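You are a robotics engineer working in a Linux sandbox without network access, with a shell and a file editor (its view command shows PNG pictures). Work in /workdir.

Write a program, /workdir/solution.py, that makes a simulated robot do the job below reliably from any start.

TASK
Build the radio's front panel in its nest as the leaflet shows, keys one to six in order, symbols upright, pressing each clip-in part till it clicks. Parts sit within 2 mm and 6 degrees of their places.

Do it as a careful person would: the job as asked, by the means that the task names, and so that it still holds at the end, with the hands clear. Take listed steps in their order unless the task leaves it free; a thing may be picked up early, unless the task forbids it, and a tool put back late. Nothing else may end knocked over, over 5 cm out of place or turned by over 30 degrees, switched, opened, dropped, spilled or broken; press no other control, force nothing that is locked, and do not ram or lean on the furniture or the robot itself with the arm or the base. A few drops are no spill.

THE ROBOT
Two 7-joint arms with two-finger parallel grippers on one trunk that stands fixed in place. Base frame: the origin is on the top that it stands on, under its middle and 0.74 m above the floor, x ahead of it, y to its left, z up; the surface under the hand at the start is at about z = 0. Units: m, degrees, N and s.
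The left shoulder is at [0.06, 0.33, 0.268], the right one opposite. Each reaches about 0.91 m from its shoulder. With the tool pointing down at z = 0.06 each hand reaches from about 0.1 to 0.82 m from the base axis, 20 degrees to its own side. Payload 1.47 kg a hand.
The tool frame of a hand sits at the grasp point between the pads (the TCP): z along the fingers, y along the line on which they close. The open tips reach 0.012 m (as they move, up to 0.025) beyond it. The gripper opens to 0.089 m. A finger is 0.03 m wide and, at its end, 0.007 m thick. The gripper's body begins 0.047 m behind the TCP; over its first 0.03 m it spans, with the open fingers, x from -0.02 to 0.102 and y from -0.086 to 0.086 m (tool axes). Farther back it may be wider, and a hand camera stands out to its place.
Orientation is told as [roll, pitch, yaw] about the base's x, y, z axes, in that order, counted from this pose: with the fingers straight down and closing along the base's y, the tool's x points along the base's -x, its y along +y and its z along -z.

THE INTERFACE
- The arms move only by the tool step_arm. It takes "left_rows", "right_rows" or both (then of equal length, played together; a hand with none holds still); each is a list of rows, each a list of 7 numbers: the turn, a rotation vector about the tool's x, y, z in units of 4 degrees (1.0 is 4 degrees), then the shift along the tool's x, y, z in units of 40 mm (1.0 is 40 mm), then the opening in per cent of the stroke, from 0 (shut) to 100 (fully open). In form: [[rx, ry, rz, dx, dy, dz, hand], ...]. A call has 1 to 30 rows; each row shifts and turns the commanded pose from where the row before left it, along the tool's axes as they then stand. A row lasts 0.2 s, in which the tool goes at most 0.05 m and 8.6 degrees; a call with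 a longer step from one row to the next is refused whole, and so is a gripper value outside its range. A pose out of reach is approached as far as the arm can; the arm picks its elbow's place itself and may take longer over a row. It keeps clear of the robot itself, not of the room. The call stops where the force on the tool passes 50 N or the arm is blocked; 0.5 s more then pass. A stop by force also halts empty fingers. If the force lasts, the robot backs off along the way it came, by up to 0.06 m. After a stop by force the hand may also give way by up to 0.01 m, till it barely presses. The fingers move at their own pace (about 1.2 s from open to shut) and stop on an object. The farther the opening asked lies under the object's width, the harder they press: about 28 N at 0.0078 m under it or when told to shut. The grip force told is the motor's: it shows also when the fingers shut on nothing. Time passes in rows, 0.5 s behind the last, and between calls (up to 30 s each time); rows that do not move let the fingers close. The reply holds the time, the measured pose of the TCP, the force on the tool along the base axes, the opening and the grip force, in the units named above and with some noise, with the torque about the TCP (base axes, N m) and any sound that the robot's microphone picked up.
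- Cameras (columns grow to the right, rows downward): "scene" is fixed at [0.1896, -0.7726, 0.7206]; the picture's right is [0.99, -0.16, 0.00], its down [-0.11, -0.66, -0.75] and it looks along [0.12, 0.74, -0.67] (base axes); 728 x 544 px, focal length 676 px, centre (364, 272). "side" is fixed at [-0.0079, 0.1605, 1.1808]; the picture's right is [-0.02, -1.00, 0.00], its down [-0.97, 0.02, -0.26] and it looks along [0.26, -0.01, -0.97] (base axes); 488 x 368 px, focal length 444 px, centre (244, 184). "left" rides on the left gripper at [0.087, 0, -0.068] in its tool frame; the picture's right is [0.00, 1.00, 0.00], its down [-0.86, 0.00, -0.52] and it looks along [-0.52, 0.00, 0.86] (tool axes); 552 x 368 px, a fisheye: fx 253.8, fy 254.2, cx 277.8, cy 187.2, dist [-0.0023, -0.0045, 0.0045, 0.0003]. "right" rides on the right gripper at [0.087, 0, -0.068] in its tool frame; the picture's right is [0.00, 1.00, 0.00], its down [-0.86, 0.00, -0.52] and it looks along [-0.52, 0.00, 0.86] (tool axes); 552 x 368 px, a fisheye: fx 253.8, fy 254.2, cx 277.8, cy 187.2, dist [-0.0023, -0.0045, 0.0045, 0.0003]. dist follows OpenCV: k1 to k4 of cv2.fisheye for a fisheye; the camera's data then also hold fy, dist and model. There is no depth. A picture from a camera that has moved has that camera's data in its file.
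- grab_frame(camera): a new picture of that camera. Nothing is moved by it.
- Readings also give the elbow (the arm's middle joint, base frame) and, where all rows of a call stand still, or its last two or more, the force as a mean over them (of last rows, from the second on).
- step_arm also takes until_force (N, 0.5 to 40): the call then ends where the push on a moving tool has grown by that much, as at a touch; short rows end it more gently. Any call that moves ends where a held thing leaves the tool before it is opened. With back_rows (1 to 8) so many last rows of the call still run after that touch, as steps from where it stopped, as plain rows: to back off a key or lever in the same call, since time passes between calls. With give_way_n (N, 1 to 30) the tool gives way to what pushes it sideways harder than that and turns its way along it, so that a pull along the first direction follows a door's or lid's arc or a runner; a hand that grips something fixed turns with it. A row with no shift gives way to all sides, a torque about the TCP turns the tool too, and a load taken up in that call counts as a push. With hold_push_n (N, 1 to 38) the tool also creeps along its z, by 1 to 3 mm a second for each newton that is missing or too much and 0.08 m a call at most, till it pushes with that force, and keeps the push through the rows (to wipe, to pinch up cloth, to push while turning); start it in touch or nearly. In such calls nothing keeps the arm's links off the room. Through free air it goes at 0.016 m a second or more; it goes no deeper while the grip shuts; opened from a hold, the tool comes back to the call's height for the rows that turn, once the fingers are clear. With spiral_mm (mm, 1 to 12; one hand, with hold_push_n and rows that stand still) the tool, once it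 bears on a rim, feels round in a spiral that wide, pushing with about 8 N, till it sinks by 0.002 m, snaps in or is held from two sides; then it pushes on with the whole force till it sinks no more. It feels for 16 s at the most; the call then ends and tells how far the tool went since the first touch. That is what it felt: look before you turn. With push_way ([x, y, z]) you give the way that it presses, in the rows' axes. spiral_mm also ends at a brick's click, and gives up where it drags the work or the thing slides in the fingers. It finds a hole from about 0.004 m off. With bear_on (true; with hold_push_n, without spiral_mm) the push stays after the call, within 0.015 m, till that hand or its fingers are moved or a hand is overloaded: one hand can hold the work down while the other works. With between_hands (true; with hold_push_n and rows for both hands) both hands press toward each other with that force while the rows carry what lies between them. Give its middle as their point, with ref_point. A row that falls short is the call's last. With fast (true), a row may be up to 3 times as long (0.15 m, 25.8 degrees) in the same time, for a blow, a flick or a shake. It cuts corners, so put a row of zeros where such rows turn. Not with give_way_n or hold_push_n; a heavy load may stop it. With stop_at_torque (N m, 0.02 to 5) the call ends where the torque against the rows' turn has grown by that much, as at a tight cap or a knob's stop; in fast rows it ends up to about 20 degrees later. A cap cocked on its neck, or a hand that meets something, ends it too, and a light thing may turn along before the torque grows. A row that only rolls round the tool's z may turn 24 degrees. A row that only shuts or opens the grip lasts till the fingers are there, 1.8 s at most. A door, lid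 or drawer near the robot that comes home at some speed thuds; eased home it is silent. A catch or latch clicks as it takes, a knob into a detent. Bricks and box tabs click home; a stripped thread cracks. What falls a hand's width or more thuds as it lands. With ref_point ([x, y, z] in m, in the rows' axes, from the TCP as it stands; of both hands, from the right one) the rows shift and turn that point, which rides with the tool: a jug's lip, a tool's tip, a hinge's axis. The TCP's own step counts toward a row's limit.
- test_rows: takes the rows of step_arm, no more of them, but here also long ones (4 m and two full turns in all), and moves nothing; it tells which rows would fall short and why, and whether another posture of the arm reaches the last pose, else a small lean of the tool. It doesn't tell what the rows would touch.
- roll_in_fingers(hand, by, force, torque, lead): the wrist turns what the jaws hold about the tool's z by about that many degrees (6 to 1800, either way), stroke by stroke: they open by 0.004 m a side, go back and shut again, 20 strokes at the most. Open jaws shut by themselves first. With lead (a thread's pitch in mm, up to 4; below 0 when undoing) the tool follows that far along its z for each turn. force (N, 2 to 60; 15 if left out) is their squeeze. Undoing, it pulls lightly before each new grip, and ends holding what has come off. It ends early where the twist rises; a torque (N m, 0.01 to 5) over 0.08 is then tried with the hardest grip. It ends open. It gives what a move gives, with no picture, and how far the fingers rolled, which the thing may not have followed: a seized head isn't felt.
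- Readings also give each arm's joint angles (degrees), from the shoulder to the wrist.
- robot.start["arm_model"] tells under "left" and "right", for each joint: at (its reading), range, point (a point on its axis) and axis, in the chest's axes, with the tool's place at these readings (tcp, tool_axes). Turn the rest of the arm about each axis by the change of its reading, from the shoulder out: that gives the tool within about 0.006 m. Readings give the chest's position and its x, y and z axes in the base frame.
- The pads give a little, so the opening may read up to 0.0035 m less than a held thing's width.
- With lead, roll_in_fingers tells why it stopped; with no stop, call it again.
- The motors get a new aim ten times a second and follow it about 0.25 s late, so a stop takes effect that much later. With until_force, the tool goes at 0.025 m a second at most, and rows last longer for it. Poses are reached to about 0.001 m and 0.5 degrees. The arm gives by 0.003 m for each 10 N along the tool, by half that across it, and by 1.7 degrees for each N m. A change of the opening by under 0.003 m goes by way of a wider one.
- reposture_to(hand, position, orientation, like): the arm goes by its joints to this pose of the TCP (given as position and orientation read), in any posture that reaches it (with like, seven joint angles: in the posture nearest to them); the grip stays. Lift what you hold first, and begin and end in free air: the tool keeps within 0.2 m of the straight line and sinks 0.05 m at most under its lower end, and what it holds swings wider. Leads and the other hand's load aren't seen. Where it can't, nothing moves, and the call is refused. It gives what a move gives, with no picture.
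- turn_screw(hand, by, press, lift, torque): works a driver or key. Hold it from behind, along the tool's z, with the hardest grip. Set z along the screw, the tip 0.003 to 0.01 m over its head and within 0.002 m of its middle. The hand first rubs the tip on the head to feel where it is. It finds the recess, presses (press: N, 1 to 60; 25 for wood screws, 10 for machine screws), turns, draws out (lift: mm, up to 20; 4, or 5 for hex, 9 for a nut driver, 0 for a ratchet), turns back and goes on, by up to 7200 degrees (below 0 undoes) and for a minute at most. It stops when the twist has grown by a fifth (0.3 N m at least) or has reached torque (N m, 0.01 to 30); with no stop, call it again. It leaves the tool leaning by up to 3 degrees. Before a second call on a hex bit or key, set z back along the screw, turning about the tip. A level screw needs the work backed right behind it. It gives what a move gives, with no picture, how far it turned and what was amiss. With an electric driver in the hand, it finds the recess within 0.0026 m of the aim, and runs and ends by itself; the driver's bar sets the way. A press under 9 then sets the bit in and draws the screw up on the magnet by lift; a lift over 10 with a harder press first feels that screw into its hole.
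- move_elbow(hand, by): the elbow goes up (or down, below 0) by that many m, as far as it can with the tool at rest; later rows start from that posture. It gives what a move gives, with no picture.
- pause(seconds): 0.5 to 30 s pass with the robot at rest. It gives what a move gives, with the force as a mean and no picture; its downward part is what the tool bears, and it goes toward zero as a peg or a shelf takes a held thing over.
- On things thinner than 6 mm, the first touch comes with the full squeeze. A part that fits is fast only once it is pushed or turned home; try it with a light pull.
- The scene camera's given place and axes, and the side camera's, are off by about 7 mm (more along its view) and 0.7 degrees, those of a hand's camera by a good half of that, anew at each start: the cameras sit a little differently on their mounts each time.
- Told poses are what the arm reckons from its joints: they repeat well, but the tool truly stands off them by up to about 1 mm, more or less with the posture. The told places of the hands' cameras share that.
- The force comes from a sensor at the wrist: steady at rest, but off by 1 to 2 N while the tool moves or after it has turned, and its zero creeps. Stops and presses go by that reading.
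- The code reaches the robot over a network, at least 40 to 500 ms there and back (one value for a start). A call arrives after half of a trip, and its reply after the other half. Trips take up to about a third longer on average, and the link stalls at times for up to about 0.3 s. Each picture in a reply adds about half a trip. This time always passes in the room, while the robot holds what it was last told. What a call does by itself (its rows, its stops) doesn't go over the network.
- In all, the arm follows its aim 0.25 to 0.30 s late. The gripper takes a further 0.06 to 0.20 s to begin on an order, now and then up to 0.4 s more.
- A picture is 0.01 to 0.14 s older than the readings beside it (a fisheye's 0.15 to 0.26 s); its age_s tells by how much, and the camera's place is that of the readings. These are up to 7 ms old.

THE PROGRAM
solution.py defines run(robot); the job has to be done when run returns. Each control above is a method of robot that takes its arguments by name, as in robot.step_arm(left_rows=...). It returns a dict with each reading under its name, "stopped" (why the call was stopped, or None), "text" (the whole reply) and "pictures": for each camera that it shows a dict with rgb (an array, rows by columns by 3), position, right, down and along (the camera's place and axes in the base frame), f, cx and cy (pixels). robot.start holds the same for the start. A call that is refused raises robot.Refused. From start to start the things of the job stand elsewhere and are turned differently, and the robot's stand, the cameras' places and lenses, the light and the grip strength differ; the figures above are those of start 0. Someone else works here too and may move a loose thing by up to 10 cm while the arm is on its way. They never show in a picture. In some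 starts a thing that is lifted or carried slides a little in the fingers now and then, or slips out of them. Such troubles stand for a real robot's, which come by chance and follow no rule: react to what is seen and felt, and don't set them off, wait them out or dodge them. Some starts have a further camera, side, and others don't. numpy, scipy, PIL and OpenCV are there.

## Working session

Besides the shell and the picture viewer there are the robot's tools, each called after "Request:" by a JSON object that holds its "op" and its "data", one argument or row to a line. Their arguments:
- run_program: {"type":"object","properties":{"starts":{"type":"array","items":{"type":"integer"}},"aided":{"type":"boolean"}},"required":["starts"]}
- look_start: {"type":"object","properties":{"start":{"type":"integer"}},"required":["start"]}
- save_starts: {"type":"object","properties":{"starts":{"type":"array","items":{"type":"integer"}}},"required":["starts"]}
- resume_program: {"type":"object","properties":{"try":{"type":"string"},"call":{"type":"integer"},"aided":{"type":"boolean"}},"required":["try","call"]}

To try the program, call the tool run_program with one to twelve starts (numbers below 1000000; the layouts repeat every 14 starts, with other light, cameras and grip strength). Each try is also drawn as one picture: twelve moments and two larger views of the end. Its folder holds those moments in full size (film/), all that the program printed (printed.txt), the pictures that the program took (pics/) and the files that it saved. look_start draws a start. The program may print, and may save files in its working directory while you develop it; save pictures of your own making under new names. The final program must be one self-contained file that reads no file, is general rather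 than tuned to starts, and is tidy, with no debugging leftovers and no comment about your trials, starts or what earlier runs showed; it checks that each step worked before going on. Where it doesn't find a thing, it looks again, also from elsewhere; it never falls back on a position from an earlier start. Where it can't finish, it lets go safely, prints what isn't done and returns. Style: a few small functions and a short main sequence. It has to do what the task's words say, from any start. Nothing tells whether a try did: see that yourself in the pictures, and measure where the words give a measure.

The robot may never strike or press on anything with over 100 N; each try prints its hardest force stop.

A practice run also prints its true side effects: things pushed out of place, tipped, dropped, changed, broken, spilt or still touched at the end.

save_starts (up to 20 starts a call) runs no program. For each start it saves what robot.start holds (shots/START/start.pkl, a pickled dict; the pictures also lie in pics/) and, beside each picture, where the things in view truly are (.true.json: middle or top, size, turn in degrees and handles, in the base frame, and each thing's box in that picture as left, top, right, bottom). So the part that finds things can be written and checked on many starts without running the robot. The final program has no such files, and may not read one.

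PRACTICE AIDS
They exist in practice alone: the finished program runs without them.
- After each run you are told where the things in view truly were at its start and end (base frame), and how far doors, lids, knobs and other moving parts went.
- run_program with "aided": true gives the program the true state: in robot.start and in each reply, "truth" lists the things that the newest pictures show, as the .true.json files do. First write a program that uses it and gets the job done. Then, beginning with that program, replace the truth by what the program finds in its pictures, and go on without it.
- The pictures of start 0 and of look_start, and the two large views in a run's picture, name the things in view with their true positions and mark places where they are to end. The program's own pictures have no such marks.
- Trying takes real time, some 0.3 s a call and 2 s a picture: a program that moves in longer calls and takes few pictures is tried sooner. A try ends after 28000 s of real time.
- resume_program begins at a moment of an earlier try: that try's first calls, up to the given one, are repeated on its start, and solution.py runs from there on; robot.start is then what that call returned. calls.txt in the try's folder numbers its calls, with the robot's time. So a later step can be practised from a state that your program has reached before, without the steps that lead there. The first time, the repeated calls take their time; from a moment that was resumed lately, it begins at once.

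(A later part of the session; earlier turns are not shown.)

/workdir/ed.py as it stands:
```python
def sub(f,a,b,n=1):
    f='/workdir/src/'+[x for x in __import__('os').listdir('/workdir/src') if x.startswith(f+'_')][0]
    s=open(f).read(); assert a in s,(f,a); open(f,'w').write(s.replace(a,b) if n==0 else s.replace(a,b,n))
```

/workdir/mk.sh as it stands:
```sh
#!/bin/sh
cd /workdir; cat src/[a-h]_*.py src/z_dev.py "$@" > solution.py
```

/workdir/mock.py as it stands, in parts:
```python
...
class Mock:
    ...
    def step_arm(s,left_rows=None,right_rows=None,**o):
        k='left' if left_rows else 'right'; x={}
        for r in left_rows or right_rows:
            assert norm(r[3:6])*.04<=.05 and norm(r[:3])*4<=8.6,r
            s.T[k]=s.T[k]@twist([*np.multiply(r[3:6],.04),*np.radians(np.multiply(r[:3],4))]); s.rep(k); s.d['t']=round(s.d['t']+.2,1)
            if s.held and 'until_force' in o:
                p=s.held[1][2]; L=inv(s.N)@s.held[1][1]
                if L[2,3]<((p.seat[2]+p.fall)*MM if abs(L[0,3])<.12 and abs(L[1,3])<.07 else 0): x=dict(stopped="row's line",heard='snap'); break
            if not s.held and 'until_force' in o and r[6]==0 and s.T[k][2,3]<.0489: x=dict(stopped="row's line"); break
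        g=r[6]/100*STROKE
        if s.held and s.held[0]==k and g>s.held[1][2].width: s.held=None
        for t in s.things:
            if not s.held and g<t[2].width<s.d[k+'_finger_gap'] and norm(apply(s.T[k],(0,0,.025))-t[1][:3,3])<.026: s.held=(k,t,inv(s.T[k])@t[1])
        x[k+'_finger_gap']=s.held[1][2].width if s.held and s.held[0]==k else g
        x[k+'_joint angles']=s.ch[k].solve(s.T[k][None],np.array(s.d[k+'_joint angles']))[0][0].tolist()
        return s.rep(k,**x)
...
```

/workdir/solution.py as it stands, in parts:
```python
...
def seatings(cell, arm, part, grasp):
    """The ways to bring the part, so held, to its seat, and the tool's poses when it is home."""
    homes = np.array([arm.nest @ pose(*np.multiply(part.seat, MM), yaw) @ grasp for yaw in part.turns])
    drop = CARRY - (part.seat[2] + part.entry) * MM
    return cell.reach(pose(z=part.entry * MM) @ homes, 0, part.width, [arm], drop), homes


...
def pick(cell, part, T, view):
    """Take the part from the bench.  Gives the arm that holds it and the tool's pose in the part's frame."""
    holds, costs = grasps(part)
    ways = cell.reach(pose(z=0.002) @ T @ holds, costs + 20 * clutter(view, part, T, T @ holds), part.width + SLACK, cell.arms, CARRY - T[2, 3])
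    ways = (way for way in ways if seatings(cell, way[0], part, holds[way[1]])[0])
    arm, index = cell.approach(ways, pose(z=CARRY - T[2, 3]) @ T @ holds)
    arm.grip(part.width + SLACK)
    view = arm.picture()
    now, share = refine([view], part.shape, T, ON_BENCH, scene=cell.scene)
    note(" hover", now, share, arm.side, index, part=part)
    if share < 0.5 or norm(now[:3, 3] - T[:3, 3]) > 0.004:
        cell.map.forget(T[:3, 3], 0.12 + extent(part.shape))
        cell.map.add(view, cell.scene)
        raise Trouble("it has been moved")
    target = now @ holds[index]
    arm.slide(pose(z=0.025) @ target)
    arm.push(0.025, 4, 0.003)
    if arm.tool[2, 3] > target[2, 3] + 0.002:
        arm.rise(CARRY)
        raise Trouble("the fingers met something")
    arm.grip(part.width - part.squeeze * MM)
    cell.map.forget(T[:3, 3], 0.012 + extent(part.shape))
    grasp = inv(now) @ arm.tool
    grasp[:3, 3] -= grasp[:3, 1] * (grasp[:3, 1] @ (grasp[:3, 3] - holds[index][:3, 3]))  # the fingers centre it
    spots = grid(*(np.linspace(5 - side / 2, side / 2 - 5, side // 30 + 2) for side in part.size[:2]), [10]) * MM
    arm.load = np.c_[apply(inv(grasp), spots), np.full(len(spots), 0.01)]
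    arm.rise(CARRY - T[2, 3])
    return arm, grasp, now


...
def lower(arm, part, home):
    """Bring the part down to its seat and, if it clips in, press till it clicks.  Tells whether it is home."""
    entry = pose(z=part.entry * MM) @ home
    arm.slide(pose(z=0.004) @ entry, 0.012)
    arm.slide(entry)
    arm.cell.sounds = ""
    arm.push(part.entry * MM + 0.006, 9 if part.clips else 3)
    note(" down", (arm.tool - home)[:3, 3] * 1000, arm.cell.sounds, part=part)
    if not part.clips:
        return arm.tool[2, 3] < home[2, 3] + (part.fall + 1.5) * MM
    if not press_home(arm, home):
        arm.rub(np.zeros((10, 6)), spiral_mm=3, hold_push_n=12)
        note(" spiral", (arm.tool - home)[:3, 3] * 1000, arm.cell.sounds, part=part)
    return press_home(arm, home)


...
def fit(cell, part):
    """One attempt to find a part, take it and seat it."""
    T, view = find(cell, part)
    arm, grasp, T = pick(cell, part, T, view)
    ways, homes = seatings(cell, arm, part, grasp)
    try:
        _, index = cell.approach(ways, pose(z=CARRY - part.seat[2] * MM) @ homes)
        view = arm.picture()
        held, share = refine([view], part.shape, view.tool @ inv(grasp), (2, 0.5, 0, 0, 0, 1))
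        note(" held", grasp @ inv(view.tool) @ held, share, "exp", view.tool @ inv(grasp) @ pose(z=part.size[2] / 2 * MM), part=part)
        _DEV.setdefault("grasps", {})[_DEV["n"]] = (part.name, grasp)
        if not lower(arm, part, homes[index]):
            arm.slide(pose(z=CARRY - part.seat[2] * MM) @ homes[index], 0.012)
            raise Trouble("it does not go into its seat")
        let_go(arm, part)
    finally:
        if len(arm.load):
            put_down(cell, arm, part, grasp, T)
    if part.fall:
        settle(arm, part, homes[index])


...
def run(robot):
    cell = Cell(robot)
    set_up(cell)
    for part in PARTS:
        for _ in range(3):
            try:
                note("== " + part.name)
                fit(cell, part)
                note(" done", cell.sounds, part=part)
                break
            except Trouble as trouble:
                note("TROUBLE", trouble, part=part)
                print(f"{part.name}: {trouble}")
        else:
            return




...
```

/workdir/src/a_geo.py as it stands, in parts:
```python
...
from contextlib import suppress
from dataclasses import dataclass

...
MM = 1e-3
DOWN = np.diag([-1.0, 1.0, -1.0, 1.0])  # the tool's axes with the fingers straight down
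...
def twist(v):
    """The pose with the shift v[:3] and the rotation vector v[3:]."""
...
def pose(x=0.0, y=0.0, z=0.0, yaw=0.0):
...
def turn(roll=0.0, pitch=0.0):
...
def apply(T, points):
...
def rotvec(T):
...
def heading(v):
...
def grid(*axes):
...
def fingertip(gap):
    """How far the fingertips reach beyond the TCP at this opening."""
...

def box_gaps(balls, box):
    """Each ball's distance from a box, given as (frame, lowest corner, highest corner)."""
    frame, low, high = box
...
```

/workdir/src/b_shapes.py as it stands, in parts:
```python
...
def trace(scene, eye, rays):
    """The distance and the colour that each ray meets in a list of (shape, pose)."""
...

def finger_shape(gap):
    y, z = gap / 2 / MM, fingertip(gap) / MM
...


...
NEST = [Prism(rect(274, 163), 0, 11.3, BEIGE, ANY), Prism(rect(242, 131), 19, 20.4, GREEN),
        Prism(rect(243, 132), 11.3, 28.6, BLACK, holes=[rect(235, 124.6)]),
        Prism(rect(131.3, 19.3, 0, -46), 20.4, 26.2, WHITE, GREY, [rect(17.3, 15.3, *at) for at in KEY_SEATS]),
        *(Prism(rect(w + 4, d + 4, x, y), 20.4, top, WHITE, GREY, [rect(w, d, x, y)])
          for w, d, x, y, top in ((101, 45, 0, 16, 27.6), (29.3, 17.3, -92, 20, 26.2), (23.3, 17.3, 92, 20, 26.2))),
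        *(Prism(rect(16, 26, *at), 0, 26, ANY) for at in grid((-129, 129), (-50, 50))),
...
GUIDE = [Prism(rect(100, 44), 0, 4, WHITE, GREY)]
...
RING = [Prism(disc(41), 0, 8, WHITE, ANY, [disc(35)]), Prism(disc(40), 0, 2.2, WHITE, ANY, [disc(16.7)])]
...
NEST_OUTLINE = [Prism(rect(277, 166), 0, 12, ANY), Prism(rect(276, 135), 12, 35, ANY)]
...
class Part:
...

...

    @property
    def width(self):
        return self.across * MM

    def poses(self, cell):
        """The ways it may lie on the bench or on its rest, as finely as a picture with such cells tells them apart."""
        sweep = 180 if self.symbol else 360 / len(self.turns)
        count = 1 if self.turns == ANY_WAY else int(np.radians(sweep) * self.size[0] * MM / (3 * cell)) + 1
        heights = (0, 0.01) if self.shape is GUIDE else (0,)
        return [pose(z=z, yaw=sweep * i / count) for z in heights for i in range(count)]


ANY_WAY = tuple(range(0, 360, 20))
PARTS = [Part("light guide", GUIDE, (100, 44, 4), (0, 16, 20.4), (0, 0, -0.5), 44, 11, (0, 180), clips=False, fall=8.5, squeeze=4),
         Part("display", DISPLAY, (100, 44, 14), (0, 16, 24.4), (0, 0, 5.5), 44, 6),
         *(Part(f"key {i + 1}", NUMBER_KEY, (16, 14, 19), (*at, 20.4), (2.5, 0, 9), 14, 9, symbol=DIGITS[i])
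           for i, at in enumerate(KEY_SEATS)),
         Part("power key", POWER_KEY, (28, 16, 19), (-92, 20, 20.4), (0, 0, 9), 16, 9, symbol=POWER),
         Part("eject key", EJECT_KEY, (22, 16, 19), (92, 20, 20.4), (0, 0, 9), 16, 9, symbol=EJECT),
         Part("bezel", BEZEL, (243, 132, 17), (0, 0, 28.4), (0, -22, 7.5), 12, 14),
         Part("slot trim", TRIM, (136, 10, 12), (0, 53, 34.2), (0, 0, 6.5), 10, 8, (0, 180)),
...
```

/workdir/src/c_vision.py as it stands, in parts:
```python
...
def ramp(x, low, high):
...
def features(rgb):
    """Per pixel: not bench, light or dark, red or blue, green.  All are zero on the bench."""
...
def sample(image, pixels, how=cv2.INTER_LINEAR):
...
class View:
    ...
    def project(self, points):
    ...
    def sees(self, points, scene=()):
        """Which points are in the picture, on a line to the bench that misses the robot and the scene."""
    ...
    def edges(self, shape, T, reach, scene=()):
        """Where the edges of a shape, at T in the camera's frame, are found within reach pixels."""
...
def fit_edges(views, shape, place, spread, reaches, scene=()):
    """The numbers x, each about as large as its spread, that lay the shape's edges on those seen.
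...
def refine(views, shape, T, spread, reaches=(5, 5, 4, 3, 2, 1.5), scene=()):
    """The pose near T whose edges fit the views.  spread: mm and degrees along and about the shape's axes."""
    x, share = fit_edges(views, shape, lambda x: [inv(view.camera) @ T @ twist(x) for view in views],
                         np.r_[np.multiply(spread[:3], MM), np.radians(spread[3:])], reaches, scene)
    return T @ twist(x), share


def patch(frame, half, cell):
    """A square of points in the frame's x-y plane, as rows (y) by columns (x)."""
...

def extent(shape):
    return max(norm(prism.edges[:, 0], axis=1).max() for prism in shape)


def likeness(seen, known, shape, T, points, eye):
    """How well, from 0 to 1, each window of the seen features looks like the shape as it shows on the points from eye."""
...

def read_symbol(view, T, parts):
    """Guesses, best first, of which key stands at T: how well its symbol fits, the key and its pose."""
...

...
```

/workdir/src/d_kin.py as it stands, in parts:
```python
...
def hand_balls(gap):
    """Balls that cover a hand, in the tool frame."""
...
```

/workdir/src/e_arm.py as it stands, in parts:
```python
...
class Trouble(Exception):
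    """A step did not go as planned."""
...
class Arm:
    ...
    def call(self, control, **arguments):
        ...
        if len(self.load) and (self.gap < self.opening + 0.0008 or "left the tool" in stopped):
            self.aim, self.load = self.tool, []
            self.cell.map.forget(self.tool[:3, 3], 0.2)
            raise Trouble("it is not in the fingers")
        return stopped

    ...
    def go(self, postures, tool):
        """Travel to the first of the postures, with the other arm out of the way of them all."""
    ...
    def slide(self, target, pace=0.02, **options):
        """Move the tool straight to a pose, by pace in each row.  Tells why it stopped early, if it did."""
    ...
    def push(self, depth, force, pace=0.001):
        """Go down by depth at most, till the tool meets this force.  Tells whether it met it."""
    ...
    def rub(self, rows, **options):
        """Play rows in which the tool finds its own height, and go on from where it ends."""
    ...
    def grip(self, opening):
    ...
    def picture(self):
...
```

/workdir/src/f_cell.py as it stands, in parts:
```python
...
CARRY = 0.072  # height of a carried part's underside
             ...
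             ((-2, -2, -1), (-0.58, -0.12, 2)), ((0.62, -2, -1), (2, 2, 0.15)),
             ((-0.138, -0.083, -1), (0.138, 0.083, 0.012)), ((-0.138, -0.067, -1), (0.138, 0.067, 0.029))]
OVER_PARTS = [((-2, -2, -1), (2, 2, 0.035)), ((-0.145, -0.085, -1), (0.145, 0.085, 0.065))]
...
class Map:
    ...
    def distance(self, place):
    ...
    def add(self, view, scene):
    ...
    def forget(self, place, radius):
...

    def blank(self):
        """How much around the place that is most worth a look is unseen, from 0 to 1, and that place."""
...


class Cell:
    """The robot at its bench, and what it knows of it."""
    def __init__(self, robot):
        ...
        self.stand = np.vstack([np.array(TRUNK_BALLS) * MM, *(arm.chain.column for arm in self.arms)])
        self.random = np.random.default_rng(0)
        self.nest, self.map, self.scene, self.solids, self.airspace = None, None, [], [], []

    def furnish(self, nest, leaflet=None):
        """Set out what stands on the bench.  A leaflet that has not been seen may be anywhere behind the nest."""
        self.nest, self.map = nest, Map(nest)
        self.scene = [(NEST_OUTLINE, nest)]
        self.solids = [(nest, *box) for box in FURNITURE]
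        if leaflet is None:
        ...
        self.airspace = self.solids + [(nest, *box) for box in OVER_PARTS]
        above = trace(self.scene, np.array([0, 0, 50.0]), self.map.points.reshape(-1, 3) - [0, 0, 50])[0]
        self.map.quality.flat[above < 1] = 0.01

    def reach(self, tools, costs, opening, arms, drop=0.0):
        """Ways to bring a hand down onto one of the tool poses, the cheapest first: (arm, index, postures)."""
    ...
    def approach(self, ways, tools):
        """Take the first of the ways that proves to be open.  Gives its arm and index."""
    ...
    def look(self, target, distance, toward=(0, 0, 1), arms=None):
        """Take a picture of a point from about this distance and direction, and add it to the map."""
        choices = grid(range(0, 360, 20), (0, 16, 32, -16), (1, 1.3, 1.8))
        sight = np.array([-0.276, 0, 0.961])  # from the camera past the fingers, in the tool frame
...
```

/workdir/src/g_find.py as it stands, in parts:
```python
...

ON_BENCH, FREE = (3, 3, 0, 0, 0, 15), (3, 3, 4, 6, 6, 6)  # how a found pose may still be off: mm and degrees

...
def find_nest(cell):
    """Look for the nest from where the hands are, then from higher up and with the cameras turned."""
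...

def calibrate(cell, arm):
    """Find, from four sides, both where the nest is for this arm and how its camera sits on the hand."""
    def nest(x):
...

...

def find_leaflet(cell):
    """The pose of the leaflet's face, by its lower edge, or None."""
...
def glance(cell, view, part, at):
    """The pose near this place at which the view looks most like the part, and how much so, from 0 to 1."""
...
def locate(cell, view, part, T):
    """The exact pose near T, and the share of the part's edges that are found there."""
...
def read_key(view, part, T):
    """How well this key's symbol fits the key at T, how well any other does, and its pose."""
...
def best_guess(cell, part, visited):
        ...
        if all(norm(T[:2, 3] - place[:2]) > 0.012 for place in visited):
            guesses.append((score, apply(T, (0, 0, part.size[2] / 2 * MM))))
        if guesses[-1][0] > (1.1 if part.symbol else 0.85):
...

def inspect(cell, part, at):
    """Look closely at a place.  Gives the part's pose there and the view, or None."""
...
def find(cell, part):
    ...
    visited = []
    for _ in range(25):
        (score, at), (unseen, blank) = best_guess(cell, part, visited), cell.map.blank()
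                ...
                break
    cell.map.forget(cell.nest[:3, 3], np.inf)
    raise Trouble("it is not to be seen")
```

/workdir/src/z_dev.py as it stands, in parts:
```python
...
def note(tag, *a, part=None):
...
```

```bash
cd /workdir && python3 - <<'E'
from ed import sub
# ---- geometry
sub('a','''def box_gaps(''','''def tilt(T):
    return np.degrees(np.arccos(np.clip(T[..., 2, 2], -1, 1)))


def box_gaps(''')
sub('a','from dataclasses import dataclass','from dataclasses import dataclass, replace')
# ---- shapes
sub('b','''def finger_shape(gap):''','''def heights(scene, points):
    """How high the scene, or else the bench, is under each point."""
    sky = np.r_[points.reshape(-1, 3)[0, :2], 50]
    depth = trace(scene, sky, points.reshape(-1, 3) * [1, 1, 0] - sky)[0]
    return 50 * np.maximum(1 - depth, 0).reshape(points.shape[:-1])


def outline(shape):
    return np.vstack([prism.edges[:, 0] for prism in shape])


def extent(shape):
    return norm(outline(shape), axis=1).max()


def finger_shape(gap):''')
sub('c','''def extent(shape):
    return max(norm(prism.edges[:, 0], axis=1).max() for prism in shape)


''','')
sub('b','''    @property
    def width(self):
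        return self.across * MM
''','''    @property
    def middle(self):
        return np.array([0, 0, self.size[2] / 2 * MM])

    def seats(self, nest):
        return np.array([nest @ pose(*np.multiply(self.seat, MM), yaw) for yaw in self.turns])
''')
sub('b','''        heights = (0, 0.01) if self.shape is GUIDE else (0,)
        return [pose(z=z, yaw=sweep * i / count) for z in heights for i in range(count)]''','''        levels = (0, 0.01) if self.shape is GUIDE else (0,)
        return [pose(z=z, yaw=sweep * i / count) for z in levels for i in range(count)]''')
sub('b','''ANY_WAY = tuple(range(0, 360, 20))
''','''FACES = np.array([turn(), turn(roll=90), turn(roll=-90), turn(pitch=90), turn(pitch=-90), turn(roll=180)])  # to lie on
ANY_WAY = tuple(range(0, 360, 20))
''')
sub('b','(0, 0, -0.5), 44, 11, (0, 180), clips=False, fall=8.5','(0, 0, -2.5), 44, 13, (0, 180), clips=False, fall=10.5')
sub('b','(2.5, 0, 9)','(6, 0, 9)')
sub('b','(0, -22, 7.5)','(0, -22, 10)')
# ---- vision
sub('c','''spread: mm and degrees along and about the shape's axes."""
    x, share = fit_edges(views, shape, lambda x: [inv(view.camera) @ T @ twist(x) for view in views],
                         np.r_[np.multiply(spread[:3], MM), np.radians(spread[3:])], reaches, scene)
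    return T @ twist(x), share''','''spread: mm and degrees along and about the base's axes."""
    def moved(x):
        return pose(*T[:3, 3]) @ twist(x) @ pose(*-T[:3, 3]) @ T

    x, share = fit_edges(views, shape, lambda x: [inv(view.camera) @ moved(x) for view in views],
                         np.r_[np.multiply(spread[:3], MM), np.radians(spread[3:])], reaches, scene)
    return moved(x), share''')
sub('c','''def read_symbol(''','''def evidence(view, shape, points, scene):
    """From -1 to 1, how much better the shape's colours explain what is seen on the points than the scene does."""
    seen = sample(view.features, view.project(points))
    drawn = features(trace(scene, view.eye, (points - view.eye).reshape(-1, 3))[1].reshape(points.shape))
    unlike = np.min([norm(seen - features(np.float32(prism.top)), axis=-1) for prism in shape], 0)
    return np.float32(np.nan_to_num(ramp(norm(seen - drawn, axis=-1), 0.2, 0.8) - ramp(unlike, 0.3, 0.9)) * view.sees(points))


def hunt(views, part, frame, spans, scene, random):
    """Rough poses, within spans of the frame's origin, that lay the part on what the views show of its colours.

    Random poses are bred for this; the best is given with its like-shaped turns, and how well it does from -1 to 1.
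    """
    def lookup(image, points):
        return sample(image, points[..., :2] / cell + len(image) // 2)

    def cover(points):
        return np.mean([lookup(image, eye + (points - eye) * eye[2] / (eye[2] - points[..., 2:])).mean(1)
                        for image, eye in zip(images, eyes)], 0)

    cell = np.clip((max(spans) + extent(part.shape)) / 100, 0.0007, 0.002)
    plane = patch(frame, max(spans) + extent(part.shape) + 0.02, cell)
    ground = np.float32(heights(scene, plane) - frame[2, 3])
    images = [evidence(view, part.shape, plane, scene) for view in views]
    eyes = apply(inv(frame), [view.eye for view in views])
    spots = grid(*(np.linspace(-0.46, 0.46, 6 + side // 12) * side for side in part.size[:2]), [0]) * MM
    spots[:, 2] = heights([(part.shape, np.eye(4))], spots)
    spots = np.vstack([spots[spots[:, 2] > 0] * (1, 1, level) for level in (0.05, 0.95)]) - part.middle
    # The genes: x, y, height over the ground, yaw, pitch, roll, face.
    low, high = np.array([*np.negative(spans), 0, -360, -45, -45, 0]), np.array([*spans, 0.02, 360, 45, 45, 5.99])
    genes = random.uniform(low, high, (4000, 7)) * [1, 1, 0.5, 0.5, 0.2, 0.2, 1]
    for spread in np.geomspace(1, 0.08, 14):
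        turns = Rotation.from_euler("ZYX", genes[:, 3:6], degrees=True).as_matrix() @ FACES[np.int32(genes[:, 6]), :3, :3]
        places = genes[:, None, :3] * [1, 1, 0]
        points = spots @ turns.swapaxes(1, 2)
        places[:, 0, 2] = (lookup(ground, points + places) - points[..., 2]).max(1) + genes[:, 2]
        scores = cover(points + places) - 3 * genes[:, 2] - 0.002 * norm(genes[:, 4:6], axis=1)
        best, genes = scores.argmax(), genes[np.argsort(-scores)[:50]]
        steps = random.normal(size=(500, 7)) * [0.008, 0.008, 0.005, 20, 12, 12, 0] * spread
        genes = np.vstack([genes, np.clip(np.repeat(genes, 10, 0) + steps, low, high)])
    T = pose(*places[best, 0])
    T[:3, :3] = turns[best]
    variants = np.array([T @ pose(yaw=yaw) @ face for yaw in (0, 90, 180, 270) for face in FACES])
    covers = cover(np.array([apply(variant, spots) for variant in variants]))
    return frame @ variants[covers > covers[0] - 0.2] @ pose(*-part.middle), covers[0]


def read_symbol(''')
# ---- arm
sub('e','''            self.aim, self.load = self.tool, []
            self.cell.map.forget(self.tool[:3, 3], 0.2)
''','''            for place in np.linspace(self.tool[:3, 3], self.aim[:3, 3], 8):
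                self.cell.map.forget(place, 0.15)
            self.aim, self.load, self.cell.mislaid = self.tool, [], True
''')
# ---- cell
sub('f','(0.138, 0.067, 0.029))','(0.138, 0.067, 0.02))')
sub('f','''        self.random = np.random.default_rng(0)
''','''        self.random, self.mislaid = np.random.default_rng(0), False
''')
sub('f','''self.scene, self.solids, self.airspace = None, None, [], [], []''','''self.scene, self.built, self.solids, self.airspace = None, None, [], [], [], []''')
sub('f','''        self.scene = [(NEST_OUTLINE, nest)]
''','''        self.scene, self.built = [(NEST_OUTLINE, nest)], [(NEST, nest)]
''')
sub('f','''        above = trace(self.scene, np.array([0, 0, 50.0]), self.map.points.reshape(-1, 3) - [0, 0, 50])[0]
        self.map.quality.flat[above < 1] = 0.01
''','''        self.map.quality[heights(self.scene, self.map.points) > 0.01] = 0.01
''')
sub('f','(0, 16, 32, -16)','(0, 16, 32, -16, -28)')
sub('f','''    def blank(self):''','''    def clearings(self, radius):
        """Places with about this much bare bench around them, and by how much they lack it."""
        bare = np.uint8((self.quality > 0.1) & (cv2.blur(self.features[..., 0], (3, 3)) < 0.4))
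        lack = np.maximum(radius - self.CELL * cv2.distanceTransform(np.pad(bare, 1), cv2.DIST_L2, 5)[1:-1:12, 1:-1:12], 0)
        best = np.argsort(lack + 0.03 * self.distance(np.array([0.35, 0]))[::12, ::12], axis=None)[:40]
        return self.points[::12, ::12].reshape(-1, 3)[best], lack.flat[best]

    def blank(self):''')
# ---- find
sub('g','(3, 3, 4, 6, 6, 6)','(3, 3, 3, 8, 8, 8)')
sub('g','''def calibrate(''','''def survey(cell, frame, distance):
    """Views of a place from four sides."""
    return [cell.look(frame[:3, 3], distance, frame[:3, :3] @ (x, y, 1.3)) for x, y in ((1, 0), (0, 1), (-1, 0), (0, -1))]


def calibrate(''')
s=open('src/g_find.py').read()
s=s[:s.index('def inspect(')]+'''def study(cell, part, rough):
    """Look from all sides at what lies about at this pose.  Gives the part's pose, however it lies, and a view, or None."""
    def judged(T):
        T, share = refine(views, part.shape, T, FREE, scene=cell.built)
        view = max(views, key=lambda view: (view.eye - T[:3, 3]) @ T[:3, 2] / norm(view.eye - T[:3, 3]))
        mine, rival, read = read_key(view, part, T) if part.symbol and tilt(T) < 110 else (0, 0, T)
        note("    variant", T, share, mine, rival)
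        return share + 0.1 * T[2, 2] + 0.4 * ramp(max(mine, rival), 0.5, 0.9), share, mine, rival, read if mine > 0.7 else T, view

    frame = pose(*apply(rough, part.middle), heading(rough[:3, abs(rough[2, :3]).argmin()]))
    views = survey(cell, frame, 0.12 + 0.7 * extent(part.shape))
    poses, cover = hunt(views, part, frame, [0.008 + 0.15 * extent(part.shape)] * 2, cell.built, cell.random)
    _, share, mine, rival, T, view = max(map(judged, poses), key=lambda verdict: verdict[0])
    note(" study", T @ pose(*part.middle), cover, share, mine, rival, part=part)
    if cover + 2 * share > 1.3 and not (part.symbol and tilt(T) < 45 and mine < max(0.7, rival - 0.04)):
        return T, view
    return None


def search_nest(cell, part):
    """Look whether the part has fallen on the nest.  Gives its pose and a view, or None."""
    frame = cell.nest @ pose(z=0.03)
    poses, cover = hunt(survey(cell, frame, 0.26), part, frame, (0.14, 0.085), cell.built, cell.random)
    note(" nest search", poses[0] @ pose(*part.middle), cover, part=part)
    return study(cell, part, poses[0]) if cover > 0.2 else None


def inspect(cell, part, at):
    """Look closely at a place.  Gives the part's pose there and a view of it, or None."""
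    cell.map.forget(at, extent(part.shape) + 0.005)
    view = cell.look(at, 0.12 + 0.6 * extent(part.shape))
    T, score = glance(cell, view, part, at)
    T, share = locate(cell, view, part, T)
    mine, rival, T = read_key(view, part, T) if part.symbol else (1, 0, T)
    note(" close", T, score, share, mine, rival, part=part)
    if score < 0.55 or rival > max(0.78, mine + 0.04):
        return None
    if 2 * score + share > 2.2 and mine > 0.78 and part.shape is not GUIDE and cell.setbacks < 2:
        return T, view
    return study(cell, part, T)


def find(cell, part):
    """The part's pose, and a close view that shows it."""
    if cell.mislaid and (found := search_nest(cell, part)):
        return found
    visited, cell.mislaid = [], False
'''+s[s.index('    for _ in range(25):'):]
s=s.replace('''    cell.map.forget(cell.nest[:3, 3], np.inf)
''','''    cell.map.forget(cell.nest[:3, 3], np.inf)
    cell.mislaid = True
''').replace('apply(T, (0, 0, part.size[2] / 2 * MM))','apply(T, part.middle)')
open('src/g_find.py','w').write(s)
sub('f','self.random, self.mislaid = np.random.default_rng(0), False','''self.random = np.random.default_rng(0)
        self.setbacks, self.mislaid = 0, False  # with the part in work, and whether it may be lying on the nest''')
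E
cat > src/h_job.py <<'E'
# ---------------------------------------------------------------- handling

SLACK = 0.01  # the fingers open this much wider than a part


@dataclass
class Hold:
    """A way to hold a part."""

    tool: np.ndarray  # the tool's pose in the part's frame
    width: float
    cost: float
    fits: bool        # whether the part can be seated from it


def holds(part, T):
    """The ways to take the part from above as it lies at T.  On a tipped part, they best lean toward its top."""
    face = FACES[(T @ FACES)[:, 2, 2].argmax()]
    upright = face[2, 2] > 0.5
    sides = (part.size[0], part.across) if upright else abs(part.size @ face[:3, :3])
    origin = pose(*np.multiply(part.tips, MM)) if upright else pose(*part.middle) @ face @ pose(z=(2 - sides[2] / 2) * MM)
    yaws = ANY_WAY if upright and part.turns == ANY_WAY else (0, 90, 180, 270)
    for yaw, pitch, shift in grid(yaws, (0, -15, 15, -30, 30), (0,) if yaws == ANY_WAY else (0, -0.3, 0.3)):
        length, width = sides[1::-1] if yaw % 180 else sides[:2]
        lean, fits = np.sin(np.radians(pitch)), upright and not shift and width == part.across
        tips = origin @ pose(yaw=yaw) @ pose(shift * min(length, 100) * MM, 0, 0.015 * abs(lean) * (1 - abs(lean)))
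        tips[0, 3] -= origin[0, 3] if upright and not fits else 0
        tool = tips @ turn(pitch=pitch) @ pose(-0.015 * lean, 0, fingertip(width * MM)) @ DOWN
        cost = abs(pitch) / 2 + 20 * (not fits) if upright else abs(pitch) / 10 - 400 * apply(tool, (0, 0, -0.06))[2]
        if width < 70:
            yield Hold(tool, width * MM, cost, fits)


def make_room(cell, view, part, T, holds):
    """The holds, raised so that the fingers clear the bench and the panel, and dearer where other things are in their way."""
    feet = np.array([apply(T @ hold.tool, grid(np.linspace(-0.015, 0.015, 9), np.outer((-1, 1), hold.width / 2 + np.linspace(0.002, 0.014, 7)).flat,
                                               [fingertip(hold.width)])) for hold in holds])
    clutter = np.mean(sample(view.features[..., 0], view.project(feet)) * view.sees(feet, [(part.shape, T), *cell.scene]), 1)
    rises = np.maximum((heights(cell.built, feet) - feet[..., 2]).max(1), 0)
    return [replace(hold, tool=inv(T) @ pose(z=rise) @ T @ hold.tool, cost=hold.cost + 60 * crowd + 5000 * rise)
            for hold, crowd, rise in zip(holds, clutter, rises)]


def seatings(cell, arm, part, hold):
    """The ways to bring the part, so held, to its seat, and the tool's poses when it is home."""
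    homes = part.seats(arm.nest) @ hold.tool
    drop = CARRY - (part.seat[2] + part.entry) * MM
    return cell.reach(pose(z=part.entry * MM) @ homes, 0, hold.width, [arm], drop), homes


def hover(cell, part, T, view, height):
    """Bring a hand over the part.  Gives the arm and the hold that it is ready for; after setbacks, it tries other holds."""
    choices = make_room(cell, view, part, T, list(holds(part, T)))
    tools = np.array([T @ hold.tool for hold in choices])
    costs = [hold.cost + 3 * max(cell.setbacks - 1, 0) * cell.random.normal() for hold in choices]
    ways = cell.reach(pose(z=0.002) @ tools, np.array(costs), choices[0].width + SLACK, cell.arms, height)
    ways = ((arm, i, q) for arm, i, q in ways if not choices[i].fits or seatings(cell, arm, part, choices[i])[0])
    arm, index = cell.approach(ways, pose(z=height) @ tools)
    arm.grip(choices[index].width + SLACK)
    return arm, choices[index]


def pick(cell, part, T, view):
    """Take the part up.  Gives the arm that has it and how it holds it."""
    height = max(CARRY - apply(T, outline(part.shape))[:, 2].min(), 0.035)
    arm, hold = hover(cell, part, T, view, height)
    view = arm.picture()
    now, share = refine([view], part.shape, T, ON_BENCH, scene=cell.built)
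    note(" hover", now @ pose(*part.middle), share, arm.side, hold.tool @ DOWN, hold.cost, hold.fits, part=part)
    if share < 0.45 or norm(now[:3, 3] - T[:3, 3]) > 0.004:
        cell.map.forget(T[:3, 3], 0.12 + extent(part.shape))
        cell.map.add(view, cell.scene)
        raise Trouble("it has been moved")
    target = now @ hold.tool
    arm.slide(pose(z=0.025) @ target)
    arm.push(0.025, 4, 0.003)
    if arm.tool[2, 3] > target[2, 3] + (2 - min(part.tips[2], 0)) * MM:
        arm.rise(height)
        raise Trouble("the fingers met something")
    arm.grip(max(hold.width - part.squeeze * MM, 0))
    cell.map.forget(T[:3, 3], 0.012 + extent(part.shape))
    tool = inv(now) @ arm.tool
    tool[:3, 3] -= tool[:3, 1] * (tool[:3, 1] @ (tool[:3, 3] - hold.tool[:3, 3]))  # the fingers centre the part
    spots = grid(*(np.linspace(5 - side / 2, side / 2 - 5, side // 30 + 2) for side in part.size[:2]), [10]) * MM
    arm.load, cell.mislaid = np.c_[apply(inv(tool), spots), np.full(len(spots), 0.01)], False
    arm.rise(height)
    return arm, replace(hold, tool=tool)


def let_go(arm, opening):
    """Open the fingers and draw them away."""
    arm.load = []
    arm.grip(opening)
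    arm.slide(arm.aim @ pose(z=arm.tool[2, 3] - CLEAR), 0.014)
    if arm.tool[2, 3] < CLEAR - 0.01:
        arm.rise(CLEAR - arm.tool[2, 3])


def put_down(cell, arm, part, hold):
    """Put the held part on a clear place, as nearly upright as the hand can hold it there."""
    top = (DOWN @ inv(hold.tool))[:3, 2]
    leaning = pose(yaw=heading(top)) @ turn(pitch=-min(tilt(hold.tool @ DOWN), 52)) @ pose(yaw=-heading(top)) @ DOWN
    hand, lying = hand_balls(hold.width + SLACK), leaning @ inv(hold.tool)
    lowest = min(*apply(lying, outline(part.shape))[:, 2], *apply(leaning, hand[:, :3])[:, 2] - hand[:, 3])
    resting = pose(*-apply(lying, part.middle)[:2], -lowest) @ leaning
    places, lacks = cell.map.clearings(max(extent(part.shape) + 0.025, 0.07))
    tools = np.array([pose(*place[:2], 0, yaw) @ resting for place in places for yaw in range(0, 360, 45)])
    _, index = cell.approach(cell.reach(pose(z=0.002) @ tools, 500 * np.repeat(lacks, 8), hold.width, [arm], CARRY), pose(z=CARRY) @ tools)
    arm.slide(pose(z=0.025) @ tools[index])
    arm.push(0.027, 3, 0.002)
    let_go(arm, hold.width + SLACK)
    note(" put down", tools[index] @ inv(hold.tool) @ pose(*part.middle), lacks[index // 8], part=part)
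    cell.map.forget(places[index // 8], extent(part.shape) + 0.06)
    cell.look(places[index // 8], 0.2 + extent(part.shape))


def press_home(arm, home, clicks):
    """Press ever harder on a part that is nearly home, till one more click is heard.  Tells whether it was."""
    for force in (15, 21, 28):
        if arm.cell.sounds.count("snap") == clicks and arm.tool[2, 3] < home[2, 3] + 0.0045:
            arm.push(0.016, force)
            note(" more", inv(home) @ arm.tool, force, arm.cell.sounds[-12:])
    return arm.cell.sounds.count("snap") > clicks


def lower(arm, part, home):
    """Bring the part down to its seat and, if it clips in, press till it clicks.  Tells whether it is home."""
    entry, clicks = pose(z=part.entry * MM) @ home, arm.cell.sounds.count("snap")
    arm.slide(pose(z=0.004) @ entry, 0.012)
    arm.slide(entry)
    arm.push(part.entry * MM + 0.006, 9 if part.clips else 3)
    note(" down", (arm.tool - home)[:3, 3] * 1000, part=part)
    if not part.clips:
        return arm.tool[2, 3] < home[2, 3] + (part.fall + 1.5) * MM
    if not press_home(arm, home, clicks):
        arm.rub(np.zeros((10, 6)), spiral_mm=3, hold_push_n=12)
        note(" spiral", (arm.tool - home)[:3, 3] * 1000, part=part)
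    return press_home(arm, home, clicks)


def seat(cell, arm, part, hold):
    """Carry the held part to its seat, bring it home and let it go."""
    ways, homes = seatings(cell, arm, part, hold)
    above = pose(z=CARRY - part.seat[2] * MM) @ homes
    _, index = cell.approach(ways, above)
    view = arm.picture()
    held, share = refine([view], part.shape, view.tool @ inv(hold.tool), (2, 2, 0, 0, 0, 1), scene=cell.built)
    note(" held", hold.tool @ inv(view.tool) @ held, share, "exp", view.tool @ inv(hold.tool) @ pose(*part.middle), part=part)
    if not lower(arm, part, homes[index]):
        arm.slide(above[index], 0.012)
        raise Trouble("it does not go into its seat")
    let_go(arm, hold.width + 0.0036)


def tamp(cell, part):
    """With shut fingers, press a part in its seat till it clicks, or rub it about till it lies flat."""
    top = part.seats(cell.nest)[0] @ pose(0, part.tips[1] * MM, part.size[2] * MM + fingertip(0))
    homes = np.array([top @ pose(yaw=yaw) @ DOWN for yaw in (0, 90, 180, 270)])
    arm, index = cell.approach(cell.reach(homes, np.array([3, 0, 3, 0]) * part.clips, 0, cell.arms, CLEAR - top[2, 3]),
                               pose(z=CLEAR - top[2, 3]) @ homes)
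    arm.grip(0)
    for size in (0,) if part.clips else (0.004, 0.006, 0.008, 0):
        arm.slide(pose(z=0.016) @ homes[index], 0.012)
        arm.push(0.02, 3)
        note(" feel", part.name, arm.tool[2, 3] - top[2, 3], part=part)
        if arm.tool[2, 3] < top[2, 3] + 0.001 or not size:
            break
        corners = size * np.array([(0, 0), (0, 1), (0, -1), (0, 0), (1, 0), (-1, 0), (0, 0)])
        arm.rub([(0, 0, 0, *leg / 0.16, 0) for leg in np.diff(corners, axis=0) for _ in range(4)], hold_push_n=4)
    if part.clips:
        press_home(arm, top, cell.sounds.count("snap"))
    cell.mislaid = abs(arm.tool[2, 3] - top[2, 3]) > 0.002
    arm.rise(CLEAR - arm.tool[2, 3])
    if cell.mislaid:
        raise Trouble(f"the {part.name} does not lie in its seat")


# ---------------------------------------------------------------- the job

def set_up(cell):
    """Find the nest and the leaflet, and learn how the hands' cameras sit."""
    cell.furnish(find_nest(cell))
    for arm in cell.arms:
        arm.grip(0.03)
    for arm in cell.arms:
        calibrate(cell, arm)
    cell.furnish(cell.arms[0].nest, find_leaflet(cell))


def attempt(cell, part):
    """Find a part, take it and seat it.  One that can't be seated as it is held is put down afresh."""
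    T, view = find(cell, part)
    errors = inv(part.seats(cell.nest)) @ T
    if part.shape is not RING and any((norm(errors[:, :2, 3], axis=1) < 0.003) & (norm(rotvec(errors), axis=1) < 0.2)):
        return tamp(cell, part)
    arm, hold = pick(cell, part, T, view)
    try:
        if not hold.fits:
            raise Trouble("it lies awkwardly")
        seat(cell, arm, part, hold)
    finally:
        if len(arm.load):
            put_down(cell, arm, part, hold)
    if part.fall:
        tamp(cell, part)


def fit(cell, part):
    """Fit a part, starting over after each setback."""
    for cell.setbacks in range(10):
        try:
            note("== " + part.name)
            attempt(cell, part)
            note(" done", part=part)
            return cell.built.append((part.shape, part.seats(cell.nest)[0]))
        except Trouble as trouble:
            note("TROUBLE", trouble, part=part)
            print(f"{part.name}: {trouble}")
    raise Trouble(f"the {part.name} could not be fitted")


def secure(cell, fitted):
    """If a clip was heard to pop, press on the fitted parts, those near the last one first, till all have clicked."""
    clipped = sorted((part for part in fitted if part.clips), key=lambda part: norm(np.subtract(part.seat, fitted[-1].seat)))
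    for part in clipped:
        if cell.sounds.count("snap") - cell.sounds.count("pop") < len(clipped):
            tamp(cell, part)
    cell.sounds = "snap" * len(clipped)


def run(robot):
    cell, fitted = Cell(robot), []
    try:
        set_up(cell)
        for part in PARTS:
            fit(cell, part)
            secure(cell, [*fitted, part])
            fitted.append(part)
        print("The front panel is built.")
    except Trouble as trouble:
        print(f"Stopped, as {trouble}.  Not done: {', '.join(part.name for part in PARTS[len(fitted):])}.")
E
python3 - <<'E'
import sys; sys.path.insert(0,'/workdir')
from ed import sub
sub('f','''CARRY = 0.072  # height of a carried part's underside
''','''CARRY = 0.072  # height of a carried part's underside
CLEAR = 0.1    # height of the TCP with the fingers clear of the work
''')
E
sed -i 's/s.held\[1\]\[2\].width/s.held[1][2].across*MM/g; s/t\[2\].width/t[2].across*MM/g' mock.py; nproc; for n in 1 3 9; do (timeout 550 python3 mock.py $n > /tmp/m$n.txt 2>&1 &) ; done; sleep 240; tail -n 12 /tmp/m?.txt
```

```text
2
==> /tmp/m1.txt <==

==> /tmp/m3.txt <==

==> /tmp/m9.txt <==
```

```bash
cd /workdir && sleep 120; tail -n 12 /tmp/m?.txt; for n in 1 3 9; do grep -v "^      \.\|    symbol\|    examine\|variant\|guess\| down\| done\| held" /tmp/mock$n/notes.txt | cut -c1-150 | tail -n 12; echo; done
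```

```text
==> /tmp/m1.txt <==
The front panel is built.
dev: robot time 367.2 real 255 cpu 169

==> /tmp/m3.txt <==
key 1: it lies awkwardly
The front panel is built.
dev: robot time 396.3 real 254 cpu 169

==> /tmp/m9.txt <==
display: it lies awkwardly
The front panel is built.
dev: robot time 400.7 real 261 cpu 175
284s #306 == left ring 
292s #312  close <85.0 -146.2 0.0 | 0.0 0.0 -3.8> 0.982 0.969 1 0
294s #316  hover <85.1 -146.3 4.0 | 0.0 0.0 -2.8> 0.966 left <-0.0 0.0 25.2 | 0.0 0.0 120.0> 0.140 True
304s #328 == right ring 
308s #331  close <-65.1 -116.0 0.0 | 0.0 0.0 3.9> 0.977 0.970 1 0
322s #338  hover <-65.2 -116.2 4.0 | 0.0 0.0 3.8> 0.966 right <0.0 0.0 25.2 | 0.0 0.0 40.0> 0.000 True
334s #351 == left knob 
336s #354  close <479.0 -537.0 0.0 | 0.0 0.0 1.7> 0.969 0.979 1 0
338s #358  hover <478.9 -537.0 9.5 | 0.0 0.0 3.9> 0.986 right <0.0 0.0 32.6 | 0.0 0.0 -40.0> 0.051 True
350s #370 == right knob 
355s #374  close <269.0 -392.0 0.0 | 0.0 0.0 0.7> 0.975 0.983 1 0
357s #378  hover <269.0 -392.0 9.5 | 0.0 0.0 -0.2> 0.987 right <1.3 -2.3 35.6 | 0.0 15.0 -60.0> 7.500 True

323s #326 == left ring 
328s #330  close <215.1 477.9 0.0 | 0.0 0.0 3.8> 0.995 0.969 1 0
330s #334  hover <215.2 477.7 4.0 | 0.0 0.0 6.1> 0.966 left <-1.2 2.1 28.3 | 0.0 15.0 120.0> 7.500 True
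342s #347 == right ring 
349s #354  close <233.1 618.9 0.0 | 0.0 0.0 -2.3> 0.993 0.959 1 0
351s #358  hover <233.0 618.7 4.0 | 0.0 0.0 -1.4> 0.966 left <0.0 0.0 25.2 | 0.0 0.0 100.0> 0.000 True
363s #371 == left knob 
365s #374  close <494.0 -121.2 0.0 | 0.0 0.0 3.9> 0.980 0.987 1 0
366s #378  hover <494.0 -121.2 9.5 | 0.0 0.0 4.1> 0.987 right <0.0 0.0 32.6 | 0.0 0.0 80.0> 0.070 True
380s #391 == right knob 
384s #395  close <374.1 -112.2 0.0 | 0.0 0.0 -3.6> 0.982 0.986 1 0
386s #399  hover <374.2 -112.1 9.5 | 0.0 0.0 -1.3> 0.987 right <0.0 0.0 32.6 | 0.0 0.0 160.0> 0.103 True

318s #329  close <243.0 424.9 0.0 | 0.0 0.0 -3.1> 0.994 0.969 1 0
320s #333  hover <242.8 424.7 4.0 | 0.0 0.0 -1.7> 0.967 left <1.2 2.1 28.3 | 0.0 15.0 60.0> 7.500 True
332s #346 == right ring 
334s #349  close <179.0 341.0 0.0 | 0.0 0.0 0.9> 0.987 0.970 1 0
339s #351 crowded right [ 79.95  50.95   0.02  62.64  -0.01  66.41 119.06]
349s #357  hover <179.2 340.8 4.0 | 0.0 0.0 0.2> 0.966 right <-0.0 0.0 25.2 | 0.0 0.0 140.0> 0.000 True
359s #369 == left knob 
362s #373  close <392.0 -42.1 0.0 | 0.0 0.0 3.4> 0.984 0.987 1 0
364s #377  hover <391.9 -42.1 9.5 | 0.0 0.0 4.1> 0.986 right <-0.0 0.0 32.6 | 0.0 0.0 100.0> 0.000 True
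377s #390 == right knob 
380s #393  close <127.0 -139.0 0.0 | 0.0 0.0 1.0> 0.984 0.986 1 0
390s #399  hover <126.9 -139.0 9.5 | 0.0 0.0 2.2> 0.987 left <-0.0 0.0 32.6 | 0.0 0.0 -0.0> 0.000 True
```

```bash
cd /workdir && ./mk.sh
```

```text
(no output)
```

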